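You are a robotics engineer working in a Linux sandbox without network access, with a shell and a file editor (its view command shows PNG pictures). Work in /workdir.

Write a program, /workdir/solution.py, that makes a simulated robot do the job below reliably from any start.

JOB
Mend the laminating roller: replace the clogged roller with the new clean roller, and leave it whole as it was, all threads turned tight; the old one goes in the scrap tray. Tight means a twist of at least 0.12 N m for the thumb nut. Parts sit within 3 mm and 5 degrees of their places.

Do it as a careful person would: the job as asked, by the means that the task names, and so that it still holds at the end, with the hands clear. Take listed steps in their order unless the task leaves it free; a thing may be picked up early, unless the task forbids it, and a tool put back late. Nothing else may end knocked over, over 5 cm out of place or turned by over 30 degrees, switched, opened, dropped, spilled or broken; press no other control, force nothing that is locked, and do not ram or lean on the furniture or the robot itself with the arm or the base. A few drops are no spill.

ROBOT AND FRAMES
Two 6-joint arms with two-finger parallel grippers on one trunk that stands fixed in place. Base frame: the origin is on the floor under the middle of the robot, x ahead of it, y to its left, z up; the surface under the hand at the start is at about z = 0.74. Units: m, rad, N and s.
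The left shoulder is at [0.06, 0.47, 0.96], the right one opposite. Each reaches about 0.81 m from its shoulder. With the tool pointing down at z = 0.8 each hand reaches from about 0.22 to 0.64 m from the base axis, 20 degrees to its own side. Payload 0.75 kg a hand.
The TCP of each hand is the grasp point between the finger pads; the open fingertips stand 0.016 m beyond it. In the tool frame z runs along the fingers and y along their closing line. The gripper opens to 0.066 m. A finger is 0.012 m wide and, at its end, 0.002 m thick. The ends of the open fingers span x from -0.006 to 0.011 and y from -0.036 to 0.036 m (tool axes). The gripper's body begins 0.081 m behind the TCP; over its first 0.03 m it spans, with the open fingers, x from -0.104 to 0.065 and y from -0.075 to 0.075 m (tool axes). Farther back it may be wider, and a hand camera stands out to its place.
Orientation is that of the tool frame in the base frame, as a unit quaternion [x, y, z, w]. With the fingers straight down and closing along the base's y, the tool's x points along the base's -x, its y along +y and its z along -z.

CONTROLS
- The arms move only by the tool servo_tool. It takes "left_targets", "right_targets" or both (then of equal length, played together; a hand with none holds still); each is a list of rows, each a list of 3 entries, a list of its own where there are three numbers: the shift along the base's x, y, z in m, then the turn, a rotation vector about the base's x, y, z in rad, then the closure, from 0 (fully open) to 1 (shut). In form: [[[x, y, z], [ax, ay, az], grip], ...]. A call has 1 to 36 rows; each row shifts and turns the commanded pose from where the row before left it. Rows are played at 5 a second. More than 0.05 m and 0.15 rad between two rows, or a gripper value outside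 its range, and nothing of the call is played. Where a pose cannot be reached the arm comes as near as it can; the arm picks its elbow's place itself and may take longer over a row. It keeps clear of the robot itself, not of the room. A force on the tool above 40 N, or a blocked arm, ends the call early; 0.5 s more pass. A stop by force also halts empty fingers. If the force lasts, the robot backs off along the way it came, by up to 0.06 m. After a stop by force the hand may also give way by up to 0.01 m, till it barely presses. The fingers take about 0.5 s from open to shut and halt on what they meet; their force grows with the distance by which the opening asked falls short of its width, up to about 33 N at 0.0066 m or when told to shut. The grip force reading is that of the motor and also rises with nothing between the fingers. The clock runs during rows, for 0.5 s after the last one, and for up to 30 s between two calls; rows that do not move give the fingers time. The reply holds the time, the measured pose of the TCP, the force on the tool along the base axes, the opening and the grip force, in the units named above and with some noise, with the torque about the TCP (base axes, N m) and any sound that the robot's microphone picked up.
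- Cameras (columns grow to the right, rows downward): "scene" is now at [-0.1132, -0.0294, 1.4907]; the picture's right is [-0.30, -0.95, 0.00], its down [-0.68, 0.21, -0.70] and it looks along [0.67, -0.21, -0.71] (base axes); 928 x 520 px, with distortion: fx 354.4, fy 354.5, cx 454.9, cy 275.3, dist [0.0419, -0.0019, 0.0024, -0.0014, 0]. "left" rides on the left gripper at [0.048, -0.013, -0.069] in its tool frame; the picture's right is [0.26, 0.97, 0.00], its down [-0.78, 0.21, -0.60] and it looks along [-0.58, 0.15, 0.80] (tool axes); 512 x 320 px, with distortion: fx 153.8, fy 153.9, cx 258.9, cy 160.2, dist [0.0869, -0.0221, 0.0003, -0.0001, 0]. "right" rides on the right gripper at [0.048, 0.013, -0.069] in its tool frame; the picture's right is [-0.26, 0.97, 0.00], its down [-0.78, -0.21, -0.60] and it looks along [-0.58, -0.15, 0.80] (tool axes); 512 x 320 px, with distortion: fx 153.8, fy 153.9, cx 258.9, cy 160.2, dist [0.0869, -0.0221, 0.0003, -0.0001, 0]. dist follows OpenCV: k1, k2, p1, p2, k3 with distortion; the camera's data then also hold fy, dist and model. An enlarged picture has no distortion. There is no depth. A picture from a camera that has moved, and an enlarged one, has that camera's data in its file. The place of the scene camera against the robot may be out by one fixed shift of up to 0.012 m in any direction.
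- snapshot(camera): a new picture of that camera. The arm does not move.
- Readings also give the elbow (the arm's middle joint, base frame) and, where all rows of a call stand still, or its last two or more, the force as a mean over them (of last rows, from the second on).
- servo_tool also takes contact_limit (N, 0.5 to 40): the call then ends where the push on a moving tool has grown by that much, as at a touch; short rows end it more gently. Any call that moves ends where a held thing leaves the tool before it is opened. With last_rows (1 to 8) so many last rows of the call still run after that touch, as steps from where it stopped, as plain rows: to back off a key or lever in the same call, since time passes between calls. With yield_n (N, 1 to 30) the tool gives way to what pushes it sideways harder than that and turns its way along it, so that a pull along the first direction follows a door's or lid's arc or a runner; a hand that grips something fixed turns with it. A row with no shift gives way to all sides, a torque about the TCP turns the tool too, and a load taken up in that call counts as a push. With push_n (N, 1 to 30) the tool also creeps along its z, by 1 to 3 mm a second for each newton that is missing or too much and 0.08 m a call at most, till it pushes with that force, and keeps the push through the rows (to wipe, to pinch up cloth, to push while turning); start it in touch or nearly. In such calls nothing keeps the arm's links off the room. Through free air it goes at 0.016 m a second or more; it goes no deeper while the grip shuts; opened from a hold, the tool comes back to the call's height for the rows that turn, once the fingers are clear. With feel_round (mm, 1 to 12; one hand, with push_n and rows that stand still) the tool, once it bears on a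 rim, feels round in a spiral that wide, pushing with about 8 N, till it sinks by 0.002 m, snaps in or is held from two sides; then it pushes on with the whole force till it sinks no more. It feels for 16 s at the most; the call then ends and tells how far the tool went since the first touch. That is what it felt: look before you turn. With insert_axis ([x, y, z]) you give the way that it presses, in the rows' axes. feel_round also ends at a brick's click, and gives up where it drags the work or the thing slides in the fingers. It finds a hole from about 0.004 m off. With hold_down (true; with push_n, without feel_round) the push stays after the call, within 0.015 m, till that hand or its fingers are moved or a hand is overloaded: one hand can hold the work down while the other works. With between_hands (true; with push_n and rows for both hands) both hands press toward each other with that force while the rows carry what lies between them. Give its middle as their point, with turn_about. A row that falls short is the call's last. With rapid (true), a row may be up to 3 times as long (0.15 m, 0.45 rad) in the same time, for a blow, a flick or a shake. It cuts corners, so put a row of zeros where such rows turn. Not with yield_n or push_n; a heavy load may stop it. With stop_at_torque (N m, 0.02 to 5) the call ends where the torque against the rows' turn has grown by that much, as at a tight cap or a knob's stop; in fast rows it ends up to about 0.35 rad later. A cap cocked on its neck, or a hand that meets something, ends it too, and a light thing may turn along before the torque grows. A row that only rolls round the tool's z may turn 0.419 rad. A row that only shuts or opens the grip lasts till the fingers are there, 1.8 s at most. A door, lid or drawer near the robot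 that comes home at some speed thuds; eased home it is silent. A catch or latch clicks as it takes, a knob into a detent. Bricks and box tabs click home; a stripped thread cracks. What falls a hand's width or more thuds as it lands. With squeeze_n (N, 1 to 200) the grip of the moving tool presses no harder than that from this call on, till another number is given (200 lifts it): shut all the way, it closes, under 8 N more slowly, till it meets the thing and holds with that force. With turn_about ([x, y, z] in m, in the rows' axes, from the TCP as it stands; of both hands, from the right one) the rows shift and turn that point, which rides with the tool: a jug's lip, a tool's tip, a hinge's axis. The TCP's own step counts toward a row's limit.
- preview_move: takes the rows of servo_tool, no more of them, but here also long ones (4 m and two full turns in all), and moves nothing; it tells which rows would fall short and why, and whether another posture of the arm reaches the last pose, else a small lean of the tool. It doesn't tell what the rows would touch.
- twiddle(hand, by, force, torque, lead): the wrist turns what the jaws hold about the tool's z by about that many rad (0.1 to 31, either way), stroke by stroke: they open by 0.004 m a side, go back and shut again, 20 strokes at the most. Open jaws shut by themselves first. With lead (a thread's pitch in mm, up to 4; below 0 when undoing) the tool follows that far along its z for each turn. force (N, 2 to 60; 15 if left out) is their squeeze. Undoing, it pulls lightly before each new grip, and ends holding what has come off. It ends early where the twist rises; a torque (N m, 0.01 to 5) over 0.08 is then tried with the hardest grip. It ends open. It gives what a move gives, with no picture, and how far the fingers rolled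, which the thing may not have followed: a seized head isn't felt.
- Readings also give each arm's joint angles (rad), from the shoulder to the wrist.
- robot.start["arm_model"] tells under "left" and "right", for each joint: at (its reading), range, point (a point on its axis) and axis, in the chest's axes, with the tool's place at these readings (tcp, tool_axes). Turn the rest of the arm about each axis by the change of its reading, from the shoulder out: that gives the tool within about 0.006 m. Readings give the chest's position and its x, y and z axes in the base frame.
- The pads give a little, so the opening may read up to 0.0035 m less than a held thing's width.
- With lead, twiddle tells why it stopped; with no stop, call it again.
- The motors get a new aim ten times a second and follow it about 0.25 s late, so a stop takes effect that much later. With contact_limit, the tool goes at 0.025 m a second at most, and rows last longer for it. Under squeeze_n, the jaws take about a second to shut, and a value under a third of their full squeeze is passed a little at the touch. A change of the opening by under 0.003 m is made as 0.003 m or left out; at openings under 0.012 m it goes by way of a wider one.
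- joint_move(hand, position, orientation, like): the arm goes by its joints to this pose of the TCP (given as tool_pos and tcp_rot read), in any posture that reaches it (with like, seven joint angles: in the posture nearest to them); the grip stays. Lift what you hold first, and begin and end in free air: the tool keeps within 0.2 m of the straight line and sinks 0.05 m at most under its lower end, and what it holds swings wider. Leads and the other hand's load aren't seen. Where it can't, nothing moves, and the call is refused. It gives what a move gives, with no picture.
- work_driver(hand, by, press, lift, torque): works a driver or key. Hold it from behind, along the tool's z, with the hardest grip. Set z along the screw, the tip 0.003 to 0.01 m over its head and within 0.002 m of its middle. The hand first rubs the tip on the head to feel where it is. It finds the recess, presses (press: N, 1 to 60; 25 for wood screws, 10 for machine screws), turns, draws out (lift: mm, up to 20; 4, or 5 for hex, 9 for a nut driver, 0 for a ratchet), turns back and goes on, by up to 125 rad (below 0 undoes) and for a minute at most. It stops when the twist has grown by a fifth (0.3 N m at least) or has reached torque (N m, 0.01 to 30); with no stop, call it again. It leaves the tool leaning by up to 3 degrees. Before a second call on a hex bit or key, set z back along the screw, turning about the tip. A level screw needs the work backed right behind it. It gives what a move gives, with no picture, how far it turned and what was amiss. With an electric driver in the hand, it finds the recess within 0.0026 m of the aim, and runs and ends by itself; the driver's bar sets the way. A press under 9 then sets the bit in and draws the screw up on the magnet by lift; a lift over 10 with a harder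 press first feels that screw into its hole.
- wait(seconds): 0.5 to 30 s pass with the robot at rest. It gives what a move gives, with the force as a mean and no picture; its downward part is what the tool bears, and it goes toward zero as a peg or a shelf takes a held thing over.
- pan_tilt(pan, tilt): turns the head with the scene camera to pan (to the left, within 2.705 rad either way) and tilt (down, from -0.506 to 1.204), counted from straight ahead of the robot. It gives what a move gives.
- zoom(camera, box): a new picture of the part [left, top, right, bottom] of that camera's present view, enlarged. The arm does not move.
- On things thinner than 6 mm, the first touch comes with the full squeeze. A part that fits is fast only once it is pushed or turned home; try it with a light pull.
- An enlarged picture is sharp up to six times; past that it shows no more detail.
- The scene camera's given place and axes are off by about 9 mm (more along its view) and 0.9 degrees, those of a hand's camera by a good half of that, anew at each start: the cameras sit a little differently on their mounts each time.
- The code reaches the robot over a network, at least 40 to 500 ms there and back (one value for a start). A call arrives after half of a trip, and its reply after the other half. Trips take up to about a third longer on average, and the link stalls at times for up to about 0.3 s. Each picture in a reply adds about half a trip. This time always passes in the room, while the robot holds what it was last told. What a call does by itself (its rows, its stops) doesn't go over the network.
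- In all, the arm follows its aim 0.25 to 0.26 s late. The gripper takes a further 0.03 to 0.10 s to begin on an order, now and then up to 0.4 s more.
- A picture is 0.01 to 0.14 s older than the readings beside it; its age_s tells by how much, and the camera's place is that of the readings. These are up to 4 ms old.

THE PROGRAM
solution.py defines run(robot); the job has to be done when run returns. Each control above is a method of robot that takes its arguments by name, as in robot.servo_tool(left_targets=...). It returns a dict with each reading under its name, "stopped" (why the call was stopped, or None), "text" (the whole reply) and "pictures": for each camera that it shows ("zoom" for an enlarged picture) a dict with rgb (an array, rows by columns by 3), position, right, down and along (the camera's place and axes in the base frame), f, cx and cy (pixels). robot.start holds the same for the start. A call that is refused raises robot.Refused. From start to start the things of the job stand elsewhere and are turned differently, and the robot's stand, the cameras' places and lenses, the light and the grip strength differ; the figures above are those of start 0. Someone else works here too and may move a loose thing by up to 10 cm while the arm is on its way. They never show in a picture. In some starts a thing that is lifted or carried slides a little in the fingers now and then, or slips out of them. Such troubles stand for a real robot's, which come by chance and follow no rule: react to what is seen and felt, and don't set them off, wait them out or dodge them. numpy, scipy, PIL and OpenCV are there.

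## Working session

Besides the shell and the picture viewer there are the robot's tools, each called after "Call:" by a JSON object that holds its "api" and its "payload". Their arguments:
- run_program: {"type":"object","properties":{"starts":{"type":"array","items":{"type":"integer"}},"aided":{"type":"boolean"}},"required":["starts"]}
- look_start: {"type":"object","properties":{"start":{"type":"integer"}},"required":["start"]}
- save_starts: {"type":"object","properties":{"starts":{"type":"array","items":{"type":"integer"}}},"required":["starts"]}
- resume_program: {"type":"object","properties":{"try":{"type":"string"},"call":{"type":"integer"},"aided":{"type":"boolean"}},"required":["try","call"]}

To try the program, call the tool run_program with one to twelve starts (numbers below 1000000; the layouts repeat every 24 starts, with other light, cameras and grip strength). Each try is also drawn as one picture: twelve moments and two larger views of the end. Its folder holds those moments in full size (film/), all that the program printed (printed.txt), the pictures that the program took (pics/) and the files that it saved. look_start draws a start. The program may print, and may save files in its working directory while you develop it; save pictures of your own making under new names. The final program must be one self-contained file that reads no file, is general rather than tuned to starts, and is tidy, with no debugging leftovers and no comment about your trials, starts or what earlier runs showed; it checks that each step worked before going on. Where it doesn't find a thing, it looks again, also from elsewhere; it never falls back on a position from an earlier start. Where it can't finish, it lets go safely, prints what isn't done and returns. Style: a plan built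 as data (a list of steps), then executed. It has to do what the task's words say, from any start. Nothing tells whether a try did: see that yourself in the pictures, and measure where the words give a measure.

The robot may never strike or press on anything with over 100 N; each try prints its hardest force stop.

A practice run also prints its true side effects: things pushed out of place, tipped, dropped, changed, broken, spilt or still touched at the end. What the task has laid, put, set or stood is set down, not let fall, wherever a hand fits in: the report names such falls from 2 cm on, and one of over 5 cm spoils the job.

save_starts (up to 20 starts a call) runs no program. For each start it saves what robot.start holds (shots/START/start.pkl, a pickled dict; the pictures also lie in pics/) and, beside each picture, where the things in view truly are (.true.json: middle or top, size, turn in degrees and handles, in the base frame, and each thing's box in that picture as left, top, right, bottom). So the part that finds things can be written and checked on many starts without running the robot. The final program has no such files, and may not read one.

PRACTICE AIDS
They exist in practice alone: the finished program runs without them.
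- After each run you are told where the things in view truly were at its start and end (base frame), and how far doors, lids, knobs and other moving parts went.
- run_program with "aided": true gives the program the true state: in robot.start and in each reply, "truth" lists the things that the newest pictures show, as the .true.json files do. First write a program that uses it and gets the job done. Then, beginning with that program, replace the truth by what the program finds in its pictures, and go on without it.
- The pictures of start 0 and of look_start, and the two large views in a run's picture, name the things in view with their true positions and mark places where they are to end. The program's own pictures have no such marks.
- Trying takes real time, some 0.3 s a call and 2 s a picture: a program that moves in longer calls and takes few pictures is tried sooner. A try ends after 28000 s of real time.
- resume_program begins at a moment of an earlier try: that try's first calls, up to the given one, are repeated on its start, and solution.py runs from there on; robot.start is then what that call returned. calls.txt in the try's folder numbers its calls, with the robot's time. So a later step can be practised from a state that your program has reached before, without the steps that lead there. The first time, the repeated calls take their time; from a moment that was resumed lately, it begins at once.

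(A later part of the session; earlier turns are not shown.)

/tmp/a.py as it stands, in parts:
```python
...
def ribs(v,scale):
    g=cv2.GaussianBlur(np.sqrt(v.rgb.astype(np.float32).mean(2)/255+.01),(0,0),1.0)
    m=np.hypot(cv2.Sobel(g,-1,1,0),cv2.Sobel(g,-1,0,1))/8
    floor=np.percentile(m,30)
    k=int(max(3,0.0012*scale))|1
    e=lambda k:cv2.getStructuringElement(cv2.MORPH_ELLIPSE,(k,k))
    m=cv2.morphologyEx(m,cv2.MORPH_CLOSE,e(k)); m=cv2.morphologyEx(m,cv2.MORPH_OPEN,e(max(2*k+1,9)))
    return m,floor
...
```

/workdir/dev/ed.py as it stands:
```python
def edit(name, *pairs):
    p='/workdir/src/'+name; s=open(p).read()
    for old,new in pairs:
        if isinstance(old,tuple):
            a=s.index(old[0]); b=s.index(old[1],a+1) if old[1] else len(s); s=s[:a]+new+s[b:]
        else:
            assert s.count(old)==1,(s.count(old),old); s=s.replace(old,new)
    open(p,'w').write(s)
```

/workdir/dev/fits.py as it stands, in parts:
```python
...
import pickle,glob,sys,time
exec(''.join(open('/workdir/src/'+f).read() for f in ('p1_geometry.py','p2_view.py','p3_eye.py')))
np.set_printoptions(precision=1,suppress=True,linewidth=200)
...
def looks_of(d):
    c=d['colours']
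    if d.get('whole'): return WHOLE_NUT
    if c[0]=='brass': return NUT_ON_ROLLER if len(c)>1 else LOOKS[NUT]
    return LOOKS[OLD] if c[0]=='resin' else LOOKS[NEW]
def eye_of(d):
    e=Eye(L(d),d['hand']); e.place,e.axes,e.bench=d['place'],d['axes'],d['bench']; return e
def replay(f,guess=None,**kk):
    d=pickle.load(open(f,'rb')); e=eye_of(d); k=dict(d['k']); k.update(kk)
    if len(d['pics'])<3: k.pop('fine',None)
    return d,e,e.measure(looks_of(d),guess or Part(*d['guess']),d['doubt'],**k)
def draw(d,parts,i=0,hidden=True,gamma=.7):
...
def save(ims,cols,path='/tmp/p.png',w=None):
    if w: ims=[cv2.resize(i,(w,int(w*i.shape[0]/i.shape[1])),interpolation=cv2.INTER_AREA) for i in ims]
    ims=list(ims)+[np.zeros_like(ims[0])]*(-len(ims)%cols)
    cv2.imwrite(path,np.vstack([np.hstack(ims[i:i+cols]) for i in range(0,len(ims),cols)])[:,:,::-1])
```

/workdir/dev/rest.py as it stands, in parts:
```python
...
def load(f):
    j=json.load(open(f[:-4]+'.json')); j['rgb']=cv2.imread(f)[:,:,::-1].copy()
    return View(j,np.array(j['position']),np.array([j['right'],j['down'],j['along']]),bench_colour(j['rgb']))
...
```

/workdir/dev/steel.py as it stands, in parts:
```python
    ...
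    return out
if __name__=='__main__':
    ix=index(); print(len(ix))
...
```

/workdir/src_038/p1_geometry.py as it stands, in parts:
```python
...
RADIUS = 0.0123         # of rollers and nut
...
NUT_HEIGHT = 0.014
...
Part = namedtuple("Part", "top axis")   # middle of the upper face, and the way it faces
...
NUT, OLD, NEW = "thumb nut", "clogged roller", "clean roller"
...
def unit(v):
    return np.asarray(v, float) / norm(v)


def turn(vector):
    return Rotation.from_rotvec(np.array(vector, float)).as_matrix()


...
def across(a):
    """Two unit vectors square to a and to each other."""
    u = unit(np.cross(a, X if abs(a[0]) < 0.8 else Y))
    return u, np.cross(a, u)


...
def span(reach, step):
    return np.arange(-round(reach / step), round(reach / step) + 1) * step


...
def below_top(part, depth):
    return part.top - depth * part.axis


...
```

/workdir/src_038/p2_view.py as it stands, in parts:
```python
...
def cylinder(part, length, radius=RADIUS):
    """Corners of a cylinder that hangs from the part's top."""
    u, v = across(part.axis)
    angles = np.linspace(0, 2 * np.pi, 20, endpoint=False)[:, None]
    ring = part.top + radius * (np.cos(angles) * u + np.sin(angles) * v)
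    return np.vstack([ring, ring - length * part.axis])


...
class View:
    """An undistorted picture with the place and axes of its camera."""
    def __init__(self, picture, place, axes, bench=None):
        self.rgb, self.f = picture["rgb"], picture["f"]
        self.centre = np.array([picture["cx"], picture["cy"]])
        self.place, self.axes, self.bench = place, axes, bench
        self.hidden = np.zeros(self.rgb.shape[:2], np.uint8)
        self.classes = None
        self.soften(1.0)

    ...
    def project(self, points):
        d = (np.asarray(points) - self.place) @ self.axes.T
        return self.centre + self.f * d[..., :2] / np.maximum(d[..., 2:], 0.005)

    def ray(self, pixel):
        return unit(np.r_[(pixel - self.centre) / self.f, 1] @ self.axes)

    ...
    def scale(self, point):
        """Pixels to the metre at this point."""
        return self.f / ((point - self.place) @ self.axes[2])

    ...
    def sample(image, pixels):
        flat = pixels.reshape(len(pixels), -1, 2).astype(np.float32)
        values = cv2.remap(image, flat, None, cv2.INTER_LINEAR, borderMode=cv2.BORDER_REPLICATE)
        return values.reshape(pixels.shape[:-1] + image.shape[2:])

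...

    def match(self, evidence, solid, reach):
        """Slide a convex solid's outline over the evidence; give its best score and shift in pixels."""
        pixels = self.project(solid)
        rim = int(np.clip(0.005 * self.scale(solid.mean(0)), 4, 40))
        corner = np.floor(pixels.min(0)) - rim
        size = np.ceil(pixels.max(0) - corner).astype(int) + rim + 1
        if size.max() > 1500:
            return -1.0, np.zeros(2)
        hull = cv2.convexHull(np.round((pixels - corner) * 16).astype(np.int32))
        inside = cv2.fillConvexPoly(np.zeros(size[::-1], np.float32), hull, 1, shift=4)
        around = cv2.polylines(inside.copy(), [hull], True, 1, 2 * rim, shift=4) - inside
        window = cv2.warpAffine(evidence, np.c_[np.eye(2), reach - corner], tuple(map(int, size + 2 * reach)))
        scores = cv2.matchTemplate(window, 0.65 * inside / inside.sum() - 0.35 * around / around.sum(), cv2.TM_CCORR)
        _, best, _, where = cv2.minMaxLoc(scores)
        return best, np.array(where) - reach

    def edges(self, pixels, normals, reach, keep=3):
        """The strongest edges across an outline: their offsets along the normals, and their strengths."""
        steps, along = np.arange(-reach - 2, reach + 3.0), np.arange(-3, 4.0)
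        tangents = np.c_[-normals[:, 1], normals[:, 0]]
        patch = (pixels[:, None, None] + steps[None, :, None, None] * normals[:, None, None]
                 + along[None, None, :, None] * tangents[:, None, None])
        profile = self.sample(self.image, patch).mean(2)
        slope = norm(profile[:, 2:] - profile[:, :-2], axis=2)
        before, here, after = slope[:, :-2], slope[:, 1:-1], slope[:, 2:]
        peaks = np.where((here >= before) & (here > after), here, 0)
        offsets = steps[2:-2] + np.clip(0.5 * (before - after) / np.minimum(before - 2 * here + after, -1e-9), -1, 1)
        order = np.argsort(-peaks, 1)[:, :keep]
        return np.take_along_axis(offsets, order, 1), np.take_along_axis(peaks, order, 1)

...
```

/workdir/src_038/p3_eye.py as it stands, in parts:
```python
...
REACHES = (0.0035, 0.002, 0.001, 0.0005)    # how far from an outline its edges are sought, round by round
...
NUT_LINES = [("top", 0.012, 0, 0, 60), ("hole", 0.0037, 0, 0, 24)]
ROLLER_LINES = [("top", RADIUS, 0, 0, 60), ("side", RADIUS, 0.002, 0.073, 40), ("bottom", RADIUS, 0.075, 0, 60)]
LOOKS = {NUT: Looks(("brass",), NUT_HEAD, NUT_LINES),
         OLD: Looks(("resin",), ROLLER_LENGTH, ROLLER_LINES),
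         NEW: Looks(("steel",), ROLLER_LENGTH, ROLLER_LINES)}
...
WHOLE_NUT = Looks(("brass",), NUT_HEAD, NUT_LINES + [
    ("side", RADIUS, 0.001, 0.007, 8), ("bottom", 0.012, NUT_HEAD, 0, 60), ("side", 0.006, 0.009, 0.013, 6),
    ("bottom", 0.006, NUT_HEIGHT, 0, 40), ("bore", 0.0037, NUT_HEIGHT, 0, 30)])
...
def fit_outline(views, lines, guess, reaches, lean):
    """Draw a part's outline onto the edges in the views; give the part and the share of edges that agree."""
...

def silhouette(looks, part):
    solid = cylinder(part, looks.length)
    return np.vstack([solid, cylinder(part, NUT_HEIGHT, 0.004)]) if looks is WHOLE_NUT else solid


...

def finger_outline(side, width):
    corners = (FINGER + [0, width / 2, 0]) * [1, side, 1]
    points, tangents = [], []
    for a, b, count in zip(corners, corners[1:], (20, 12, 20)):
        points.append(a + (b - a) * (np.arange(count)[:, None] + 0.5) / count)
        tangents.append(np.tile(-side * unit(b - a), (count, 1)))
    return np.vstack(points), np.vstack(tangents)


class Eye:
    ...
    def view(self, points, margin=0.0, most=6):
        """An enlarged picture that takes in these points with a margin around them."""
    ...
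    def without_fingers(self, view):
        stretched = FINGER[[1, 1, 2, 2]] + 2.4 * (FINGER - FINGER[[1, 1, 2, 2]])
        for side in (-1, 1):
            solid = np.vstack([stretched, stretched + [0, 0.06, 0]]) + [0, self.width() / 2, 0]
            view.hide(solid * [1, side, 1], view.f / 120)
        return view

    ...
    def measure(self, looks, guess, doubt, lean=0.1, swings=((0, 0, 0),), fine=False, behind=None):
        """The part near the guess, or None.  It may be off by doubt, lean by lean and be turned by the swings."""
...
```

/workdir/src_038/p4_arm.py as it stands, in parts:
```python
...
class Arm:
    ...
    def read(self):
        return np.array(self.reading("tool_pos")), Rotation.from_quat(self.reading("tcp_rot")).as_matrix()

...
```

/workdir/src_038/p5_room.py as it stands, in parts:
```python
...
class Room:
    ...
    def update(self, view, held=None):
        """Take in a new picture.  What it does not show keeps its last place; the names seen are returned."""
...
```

View /tmp/p.png

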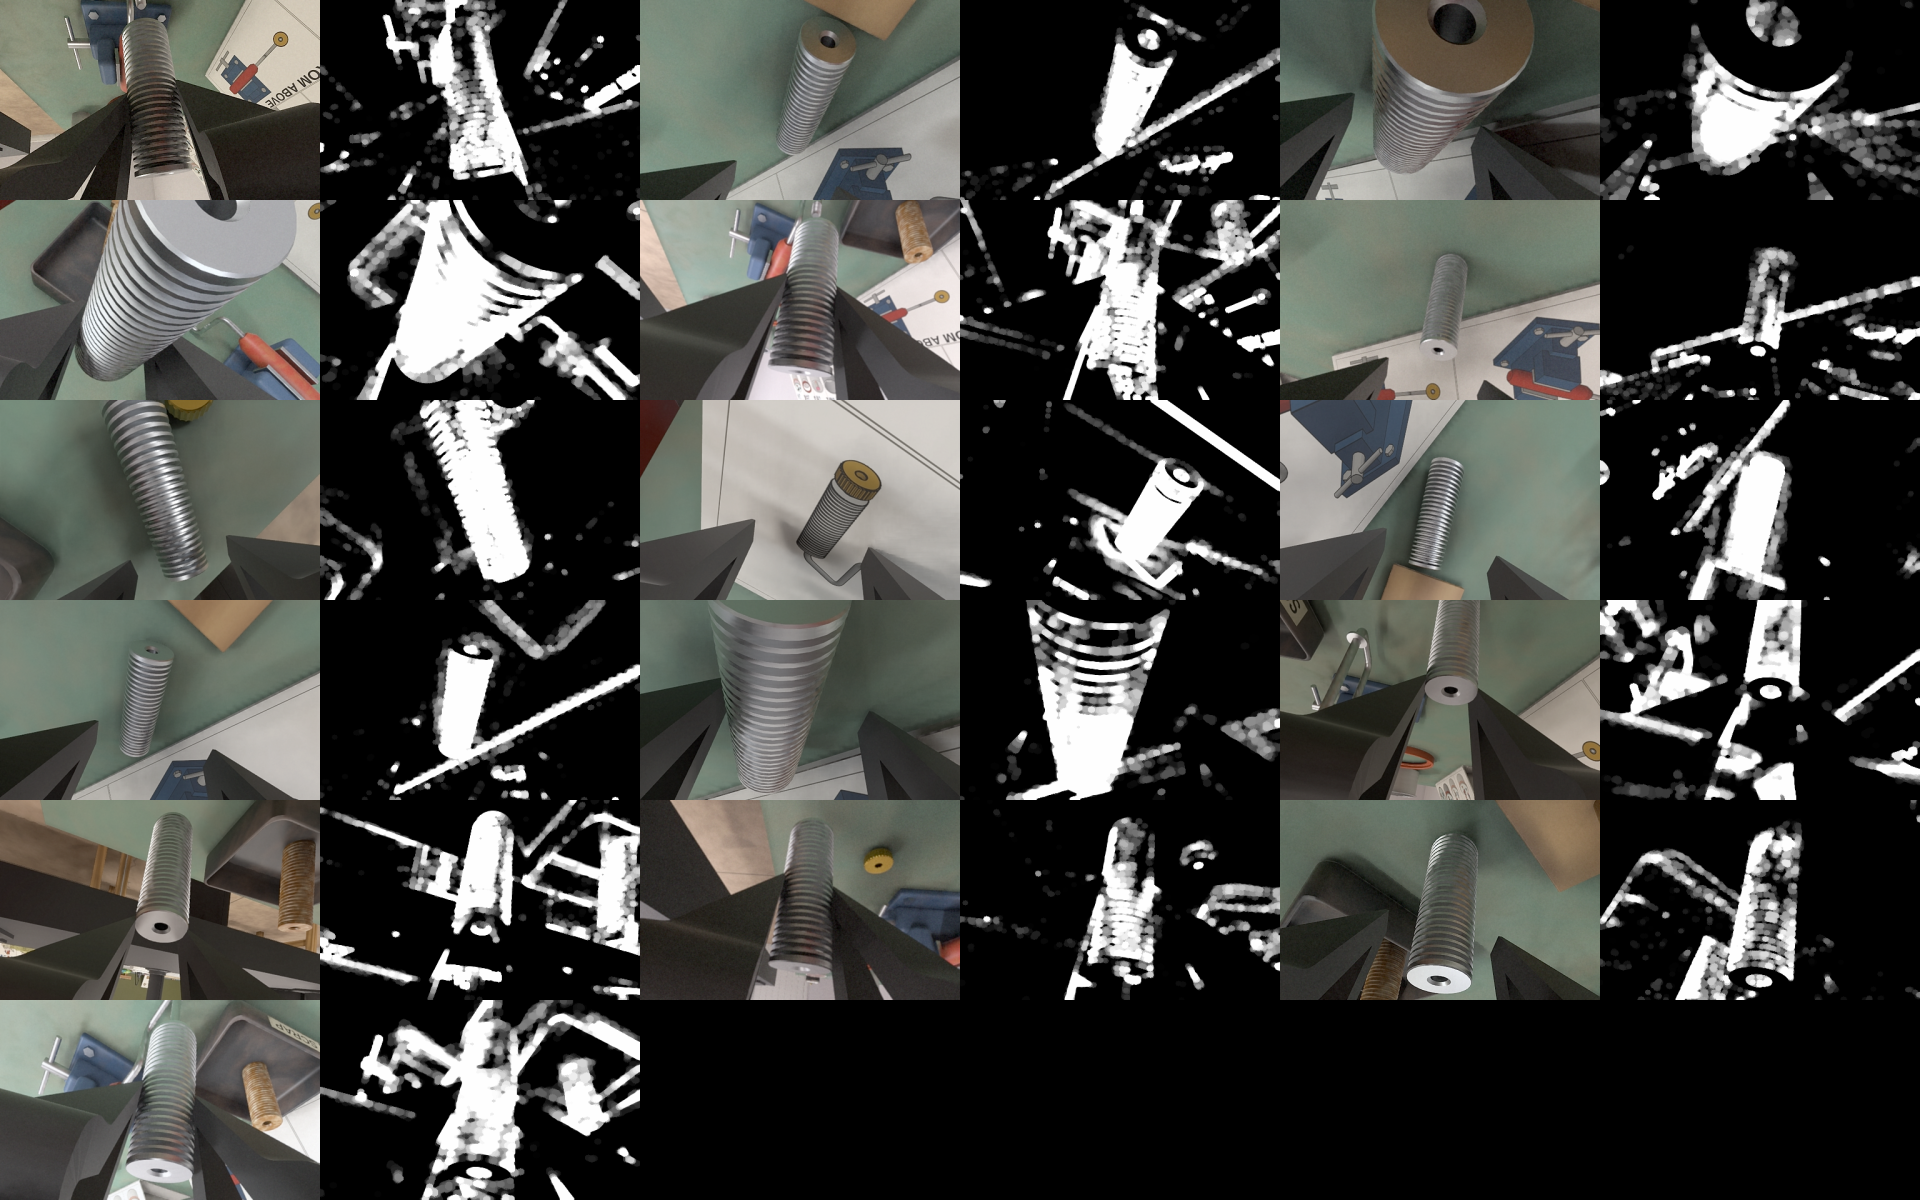

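```bash
cd /workdir; cat > /tmp/e.py <<'E'
exec(open('dev/ed.py').read())
edit('p2_view.py',
('''    def match(self, evidence, solid, reach):
        """Slide a convex solid's outline over the evidence; give its best score and shift in pixels."""
''','''    def ribs(self, scale):
        """Per pixel: 1 where it is ribbed like a roller at this scale, -1 where smooth, 0 where hidden."""
        grey = cv2.GaussianBlur(np.sqrt(self.rgb.mean(2, dtype=np.float32) / 255 + 0.01), (0, 0), 1)
        slope = np.hypot(*np.gradient(grey))
        least = 3.5 * np.percentile(slope, 30) + 0.001
        for operation, size in ((cv2.MORPH_CLOSE, 0.002), (cv2.MORPH_OPEN, 0.005)):
            disc = cv2.getStructuringElement(cv2.MORPH_ELLIPSE, (int(size * scale) | 1,) * 2)
            slope = cv2.morphologyEx(slope, operation, disc)
        return (np.clip(1.5 * np.log(slope / least + 1e-3), -1, 1) * (self.hidden == 0)).astype(np.float32)

    def match(self, evidence, solid, reach, blank=None):
        """Slide a convex solid's outline over the evidence; give its best score and shift in pixels.

        Nothing is expected of the part of it that is blank.
        """
'''),
('''        hull = cv2.convexHull(np.round((pixels - corner) * 16).astype(np.int32))
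        inside = cv2.fillConvexPoly(np.zeros(size[::-1], np.float32), hull, 1, shift=4)
        around = cv2.polylines(inside.copy(), [hull], True, 1, 2 * rim, shift=4) - inside
''','''
        def hull(points):
            return cv2.convexHull(np.round((self.project(points) - corner) * 16).astype(np.int32))

        inside = cv2.fillConvexPoly(np.zeros(size[::-1], np.float32), hull(solid), 1, shift=4)
        around = cv2.polylines(inside.copy(), [hull(solid)], True, 1, 2 * rim, shift=4) - inside
        if blank is not None:
            cv2.fillConvexPoly(inside, hull(blank), 1e-3, shift=4)
'''))
edit('p3_eye.py',
('''ROLLER_LINES = [("top", RADIUS, 0, 0, 60), ("side", RADIUS, 0.002, 0.073, 40), ("bottom", RADIUS, 0.075, 0, 60)]
''','''ROLLER_LINES = [("top", RADIUS, 0, 0, 60), ("side", RADIUS, 0.002, 0.073, 40), ("bottom", RADIUS, 0.075, 0, 60),
                ("hole", 0.0046, 0, 0, 24), ("bore", 0.0046, 0.075, 0, 24)]
'''),
(('def silhouette(','def finger_outline'),'''def likeness(view, evidence, looks, part, reach):
    """How well the part's silhouette covers the evidence at best within reach, and the shift that this takes."""
    solid, face = cylinder(part, looks.length), None
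    if looks is WHOLE_NUT:
        solid = np.vstack([solid, cylinder(part, NUT_HEIGHT, 0.004)])
    elif looks is LOOKS[NEW]:       # its end faces are mirrors
        rise = (view.place - part.top) @ part.axis
        face = solid[:20] if rise > 0 else solid[20:] if rise < -looks.length else None
    return view.match(evidence, solid, reach, face)


def best_fit(view, looks, guess, doubt, lean, swings):
    """Seek a part by its colour, then by its outline; give the merit of the best fit, and the fit or None."""
    colours, length, lines = looks
    evidence, middle = view.evidence(*colours, unsure=("tray", "other")), below_top(guess, length / 2)
    if looks is LOOKS[NEW]:
        evidence = np.maximum(evidence, view.ribs(view.scale(middle)))
    starts = []
    for nearer, swing in product(span(doubt / 2, max(doubt / 6, 0.002)), swings):
        centre, axis = middle + nearer * unit(view.place - middle), turn(swing) @ guess.axis
        score, shift = likeness(view, evidence, looks, Part(centre + axis * length / 2, axis), int(doubt * view.scale(centre)))
        centre = view.place + view.ray(view.project(centre) + shift) * norm(centre - view.place)
        starts.append((score, Part(centre + axis * length / 2, axis)))
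    starts.sort(key=lambda start: -start[0])
    merit, part = 0.72, None
    for count, start in enumerate([guess] + [start for _, start in starts[:30:3]]):
        if count > 3 and merit > 1:
            break
        for reaches in (REACHES, REACHES[2:]):
            fit, agree = fit_outline([view], lines, start, reaches, lean)
            colour = likeness(view, evidence, looks, fit, 1)[0]
            if colour > 0 and agree + 0.4 * colour > merit and norm(fit.top - guess.top) < 2 * doubt + 0.02:
                merit, part = agree + 0.4 * colour, fit
    return merit, part


'''))
E
python /tmp/e.py
cat > dev/steel2.py <<'E'
from dev.steel import *
import dev.fits as F
BAD=[('026_start57',28),('026_start57',29),('026_start57',30),('026_start57',31),('026_start57',33),('027_start57',23),('027_start57',24),('028_start95',23),('036_start102',30),('036_start102',32),('036_start102',33),('036_start102',34),('037_start116',30)]+[('038_start105',n) for n in range(24,34)]+[('038_start99',28)]
ims=[]; LAST={}
_bf=F.best_fit; _fo=F.fit_outline
def bf(*a):
    r=_bf(*a); LAST['m']=r[0]; return r
def fo(*a):
    r=_fo(*a); LAST[r[0].top.tobytes()]=r[1]; return r
F.best_fit=bf; F.fit_outline=fo
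if __name__=='__main__':
  for r,n in BAD:
    t=time.time(); f=f'runs/{r}/fit{n:03d}.pkl'
    d,e,p=replay(f)
    im=draw(d,[p],hidden=False)[0]
    cv2.putText(im,'%s %d %.2f %.2f d%.0f'%(r[1:].replace('_start',':'),n,LAST['m'],LAST.get(p and p.top.tobytes(),0),d['doubt']*1000),(5,30),0,.9,(255,255,0),2); ims.append(im)
  save(ims,6,w=330)
E
time python dev/steel2.py
```

```text
real	0m12.449s
user	0m12.069s
sys	0m0.216s
```

View /tmp/p.png

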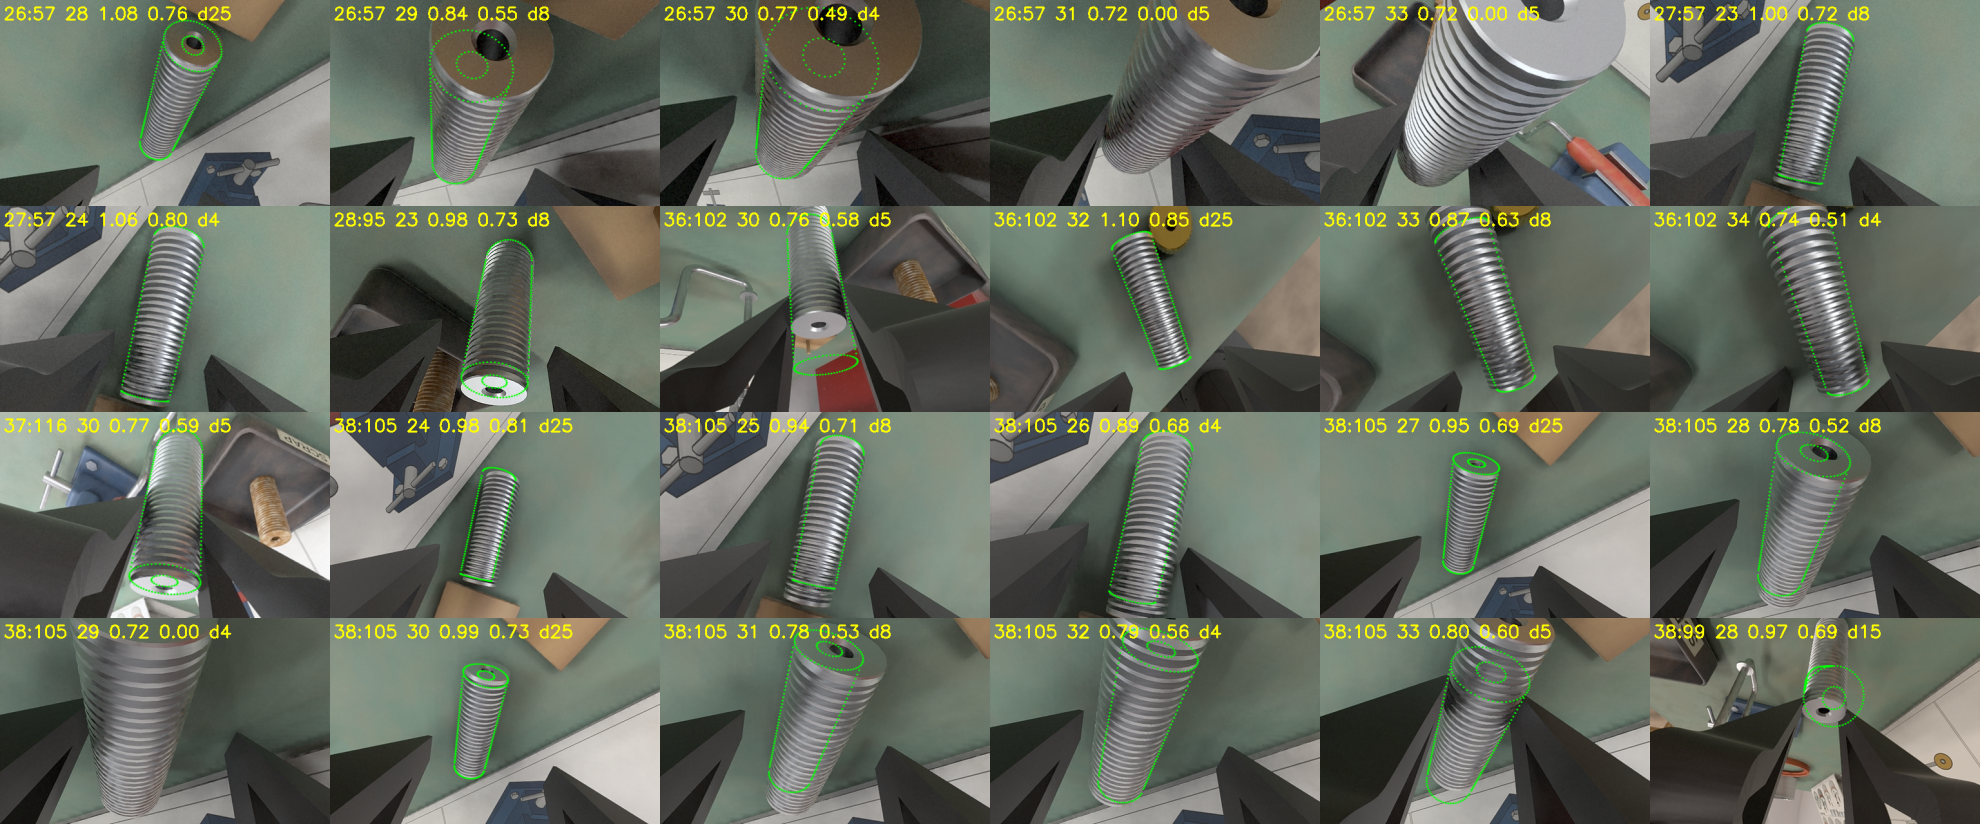

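```bash
cd /workdir; cat > /tmp/e.py <<'E'
exec(open('dev/ed.py').read())
edit('p3_eye.py',
(('def best_fit(','def finger_outline'),'''def best_fit(view, looks, guess, doubt, lean, swings):
    """Seek a part by its colour, then by its outline; give the merit of the best fit, and the fit or None."""
    colours, length, lines = looks
    evidence = view.evidence(*colours, unsure=("tray", "other"))
    if looks is LOOKS[NEW]:
        evidence = np.maximum(evidence, view.ribs(view.scale(below_top(guess, length / 2))))

    def varied(part, nearer, swing, reach):
        middle, axis = below_top(part, length / 2), turn(swing) @ part.axis
        middle = middle + nearer * unit(view.place - middle)
        score, shift = likeness(view, evidence, looks, Part(middle + axis * length / 2, axis), int(reach * view.scale(middle)))
        middle = view.place + view.ray(view.project(middle) + shift) * norm(middle - view.place)
        return score, Part(middle + axis * length / 2, axis)

    starts = [varied(guess, *change, doubt) for change in product(span(doubt / 2, max(doubt / 6, 0.002)), swings)]
    starts.sort(key=lambda start: -start[0])
    best = starts[0]
    for size in (1, 1, 1, 0.5, 0.5, 0.25) if looks is LOOKS[NEW] else ():
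        changes = [(size * 0.004 * step[0], size * lean * (step[1:] @ across(best[1].axis))) for step in np.vstack([np.eye(3), -np.eye(3)])]
        best = max([best] + [varied(best[1], *change, 0.004) for change in changes], key=lambda start: start[0])
    merit, part = 0.72, None
    for count, start in enumerate([guess, best[1]] + [start for _, start in starts[3:30:3]]):
        if count > 3 and merit > 1:
            break
        for reaches in (REACHES, REACHES[2:]):
            fit, agree = fit_outline([view], lines, start, reaches, lean)
            colour = likeness(view, evidence, looks, fit, 1)[0]
            if colour > 0 and agree + 0.4 * colour > merit and norm(fit.top - guess.top) < 2 * doubt + 0.02:
                merit, part = agree + 0.4 * colour, fit
    global BEST; BEST = best
    return merit, part


'''))
E
python /tmp/e.py
sed -i 's/im=draw(d,\[p\],hidden=False)\[0\]/im=draw(d,[p,F.BEST[1]],hidden=False)[0]/' dev/steel2.py
sed -i "s/'%s %d %.2f %.2f d%.0f'%(/'%s %d %.2f %.2f L%.2f'%(/; s/d\['doubt'\]\*1000)/F.BEST[0])/" dev/steel2.py
time python dev/steel2.py
```

```text
real	0m14.354s
user	0m14.051s
sys	0m0.240s
```

View /tmp/p.png

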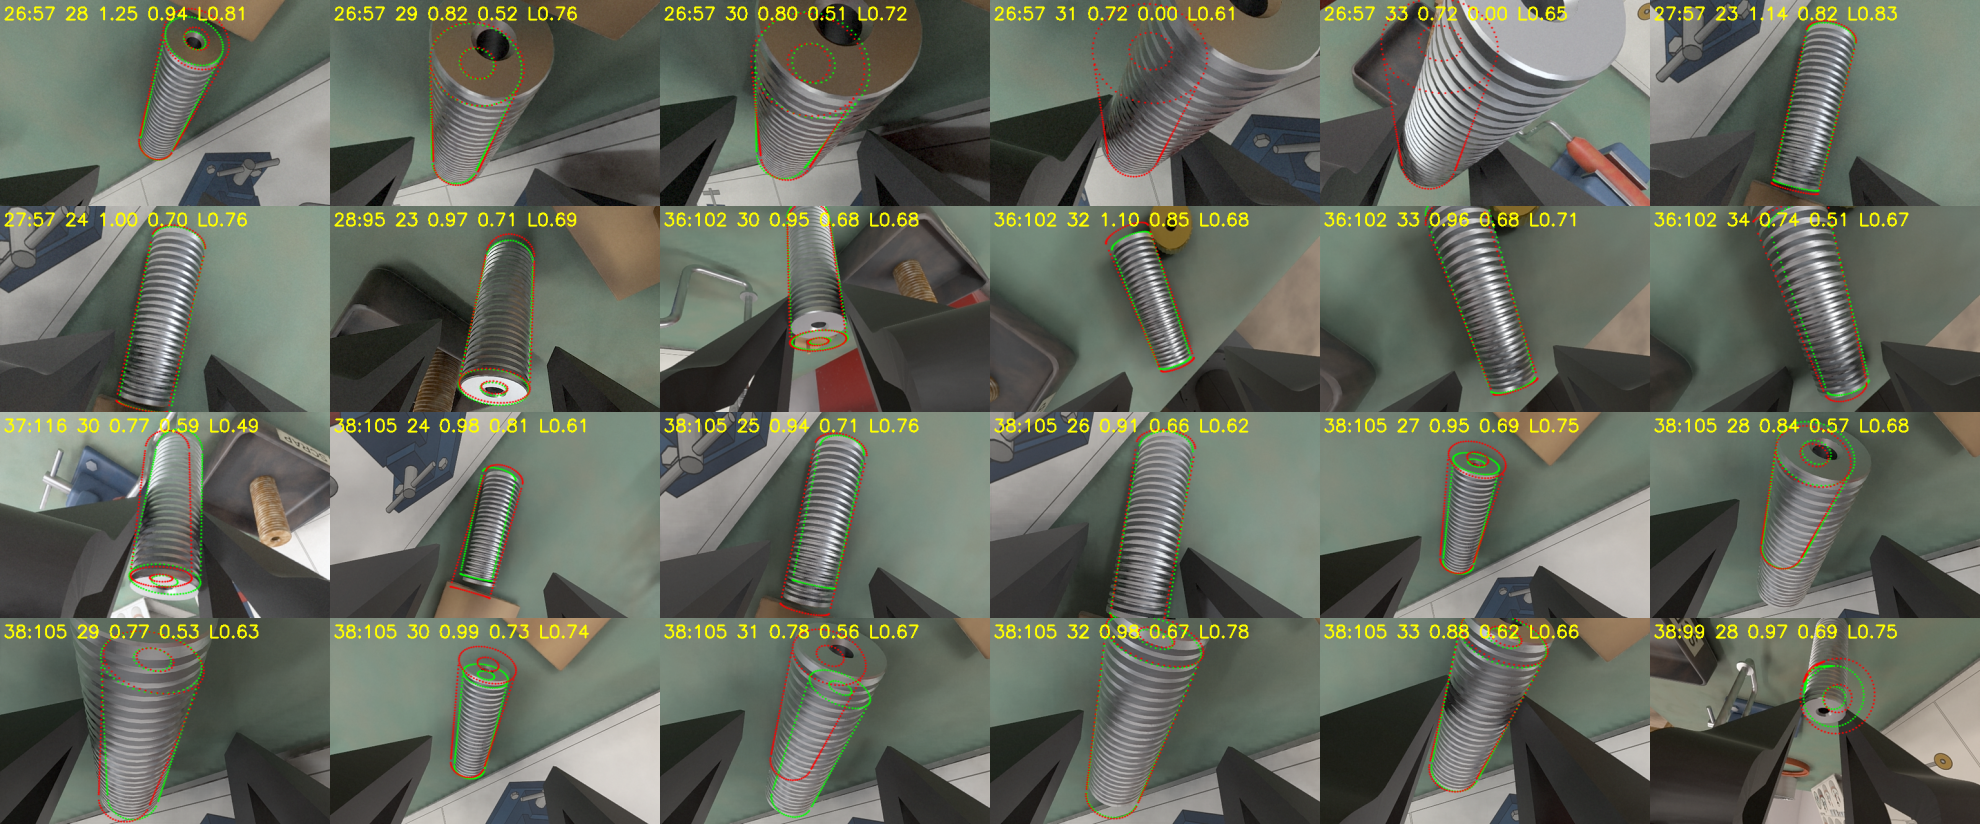

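```bash
cd /workdir; cp src_038/p2_view.py src_038/p3_eye.py src/; cat > /tmp/e.py <<'E'
exec(open('dev/ed.py').read())
edit('p2_view.py',
('''        self.classes = None
        self.soften''','''        self.classes = self.amid_ribs = None
        self.soften'''),
('''    def match(self, evidence, solid, reach):
''','''    def ribs(self, scale):
        """Per pixel: 1 where it is ribbed like a roller, else down to -1.  Edges amid ribs no longer count."""
        def disc(size):
            return cv2.getStructuringElement(cv2.MORPH_ELLIPSE, (int(size * scale) | 1,) * 2)

        grey = cv2.GaussianBlur(np.sqrt(self.rgb.mean(2, dtype=np.float32) / 255 + 0.01), (0, 0), 1)
        slope = np.hypot(*np.gradient(grey))
        least = 3.5 * np.percentile(slope, 30) + 0.001
        slope = cv2.morphologyEx(cv2.morphologyEx(slope, cv2.MORPH_CLOSE, disc(0.003)), cv2.MORPH_OPEN, disc(0.006))
        ribs = (np.clip(1.5 * np.log(slope / least + 1e-3), -1, 1) * (self.hidden == 0)).astype(np.float32)
        self.amid_ribs = np.clip(cv2.erode(ribs, disc(0.004)), 0, 0.9)
        return ribs

    def match(self, evidence, solid, reach):
'''),
('''        offsets = steps[2:-2] +''','''        if self.amid_ribs is not None:
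            peaks *= 1 - self.sample(self.amid_ribs, patch[:, 2:-2, 3])
        offsets = steps[2:-2] +'''))
edit('p3_eye.py',
('''ROLLER_LINES = [("top", RADIUS, 0, 0, 60), ("side", RADIUS, 0.002, 0.073, 40), ("bottom", RADIUS, 0.075, 0, 60)]
''','''ROLLER_LINES = [("top", RADIUS, 0, 0, 60), ("side", RADIUS, 0.002, 0.073, 40), ("bottom", RADIUS, 0.075, 0, 60),
                ("hole", 0.0046, 0, 0, 24), ("bore", 0.0046, 0.075, 0, 24)]
'''),
('''    starts = []
    for nearer''','''    if looks is LOOKS[NEW]:
        evidence = np.maximum(evidence, view.ribs(view.scale(middle)))
    starts = []
    for nearer'''))
E
python /tmp/e.py
cat > dev/steel2.py <<'E'
from dev.steel import *
import dev.fits as F
BAD=[('026_start57',28),('026_start57',29),('026_start57',30),('026_start48',25),('026_start68',30),('027_start57',23),('027_start57',24),('028_start95',23),('036_start102',30),('036_start102',32),('036_start102',33),('036_start102',34),('037_start116',30)]+[('038_start105',n) for n in range(24,34)]+[('038_start99',28)]
ims=[]; LAST={}
_bf=F.best_fit; _fo=F.fit_outline
def bf(*a):
    r=_bf(*a); LAST['m']=r[0]; LAST['v']=a[0]; return r
def fo(*a):
    r=_fo(*a); LAST[r[0].top.tobytes()]=r[1]; return r
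F.best_fit=bf; F.fit_outline=fo
def rerun(f,doubt=None,**kk):
    d=pickle.load(open(f,'rb')); e=eye_of(d); k=dict(d['k']); k.update(kk)
    if len(d['pics'])<3: k.pop('fine',None)
    return d,e.measure(looks_of(d),Part(*d['guess']),doubt or d['doubt'],**k)
def shown(d,ps,text):
    im=draw(d,ps,hidden=False)[0]
    if LAST['v'].amid_ribs is not None: im[LAST['v'].amid_ribs>.5,2]=255
    cv2.putText(im,text,(5,30),0,.9,(255,255,0),2); return im
if __name__=='__main__':
  for r,n in BAD:
    d,p=rerun(f'runs/{r}/fit{n:03d}.pkl',float(sys.argv[1]))
    ims.append(shown(d,[p],'%s %d %.2f %.2f'%(r[1:].replace('_start',':'),n,LAST['m'],LAST.get(p and p.top.tobytes(),0))))
  save(ims,6,w=330)
E
time python dev/steel2.py 0.025
```

```text
real	0m15.528s
user	0m15.677s
sys	0m0.091s
```

View /tmp/p.png

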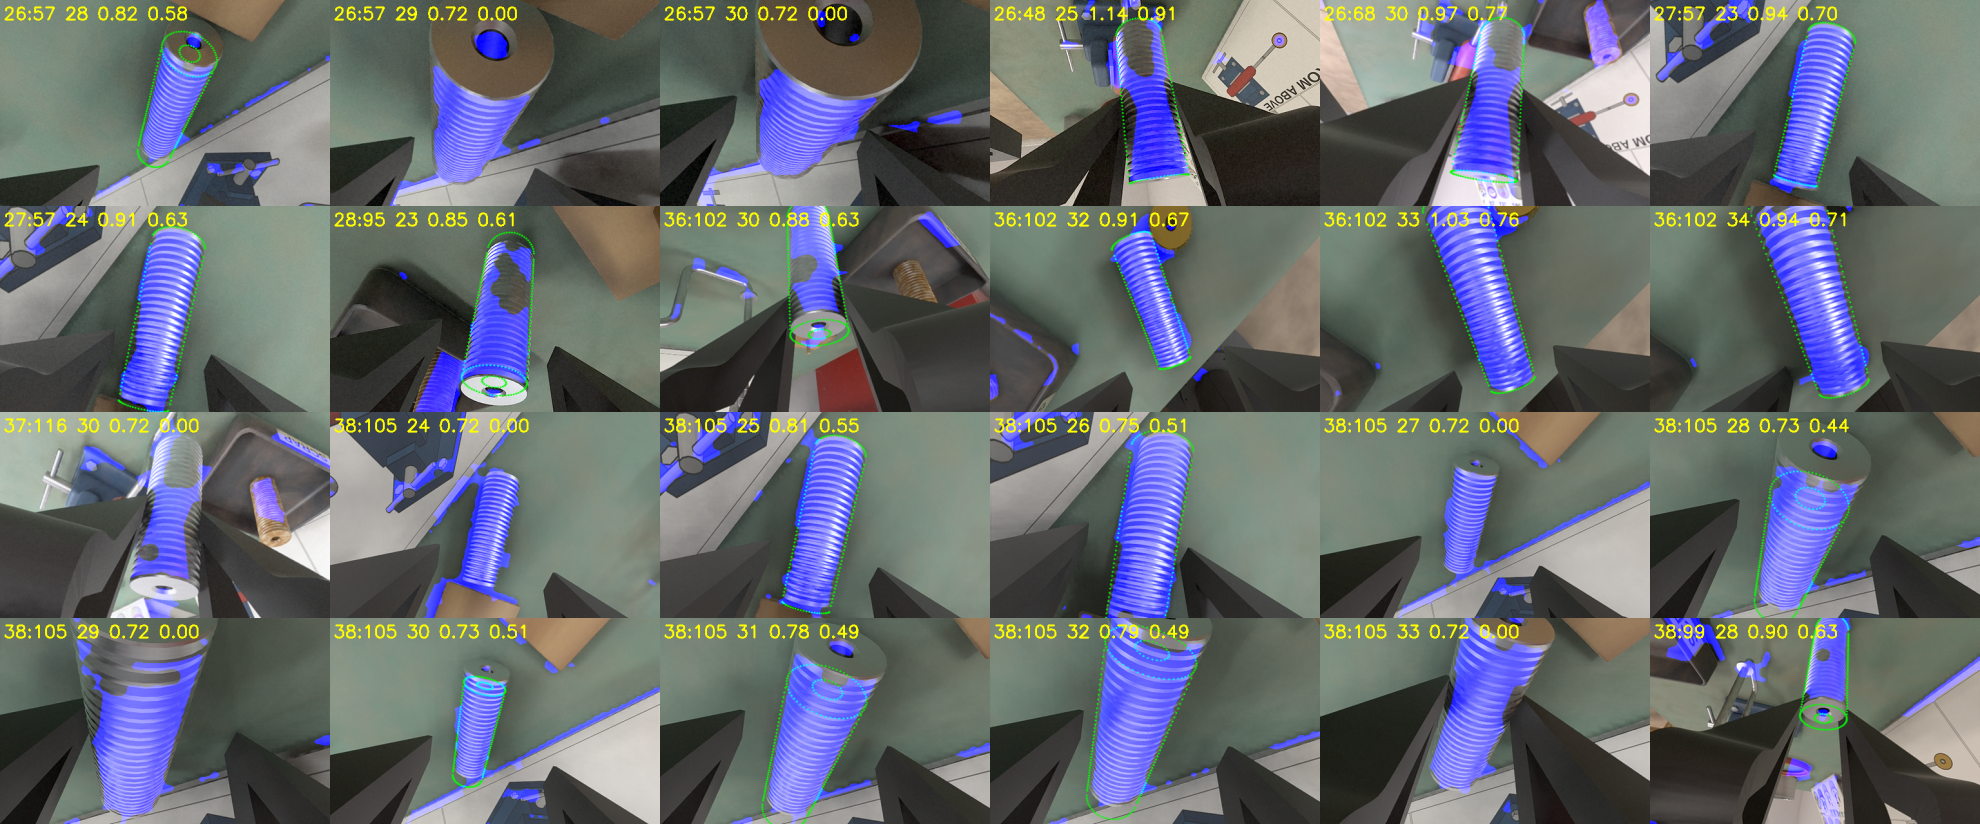

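```bash
cd /workdir; cat > /tmp/a.py <<'E'
from dev.steel2 import *
mode=sys.argv[1]
rng=np.random.default_rng(0); ims=[]
for r,n in BAD:
    d=pickle.load(open(f'runs/{r}/fit{n:03d}.pkl','rb')); e=eye_of(d); v=e.without_fingers(View(d['pics'][0],e.place,e.axes,e.bench)); g=Part(*d['guess'])
    mid=below_top(g,.0375)
    ev=np.maximum(v.evidence('steel',unsure=('tray','other')),v.ribs(v.scale(mid)))
    if mode=='plain': v.amid_ribs=None
    best=[]
    for i in range(150):
        if i>=60 and i%10==0 or i==60: base=max(best,key=lambda b:b[0])[2]
        s=1 if i<60 else .35; b=g if i<60 else base
        ax=unit(b.axis+rng.normal(size=3)*.1*s); m=below_top(b,.0375)+unit(v.place-mid)*rng.normal()*.012*s
        st=Part(m+ax*.0375,ax)
        if i<60:
            sc,sh=v.match(ev,cylinder(st,.075),int(.02*v.scale(m))); m=v.place+v.ray(v.project(m)+sh)*norm(m-v.place)
        st=Part(m+ax*.0375+ax*rng.normal()*.005*s,ax)
        fit,ag=_fo([v],ROLLER_LINES,st,REACHES if i%2 else REACHES[1:],.1)
        c=v.match(ev,cylinder(fit,.075),1)[0]; best.append((ag+.4*c,ag,fit))
    m,ag,p=max(best,key=lambda b:b[0]); LAST['v']=v; v.amid_ribs=None
    ims.append(shown(d,[p],'%s %d %.2f %.2f'%(r[1:].replace('_start',':'),n,m,ag)))
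save(ims,6,'/tmp/p.png' if mode=='plain' else '/tmp/q.png',w=330)
E
export OMP_NUM_THREADS=1; time (python /tmp/a.py plain & python /tmp/a.py supp; wait)
```

```text
Traceback (most recent call last):
  File "/tmp/a.py", line 18, in <module>
    fit,ag=_fo([v],ROLLER_LINES,st,REACHES if i%2 else REACHES[1:],.1)
           ^^^
NameError: name '_fo' is not defined. Did you mean: 'fo'?
Traceback (most recent call last):
  File "/tmp/a.py", line 18, in <module>
    fit,ag=_fo([v],ROLLER_LINES,st,REACHES if i%2 else REACHES[1:],.1)
           ^^^
NameError: name '_fo' is not defined. Did you mean: 'fo'?

real	0m0.484s
user	0m0.760s
sys	0m0.113s
```

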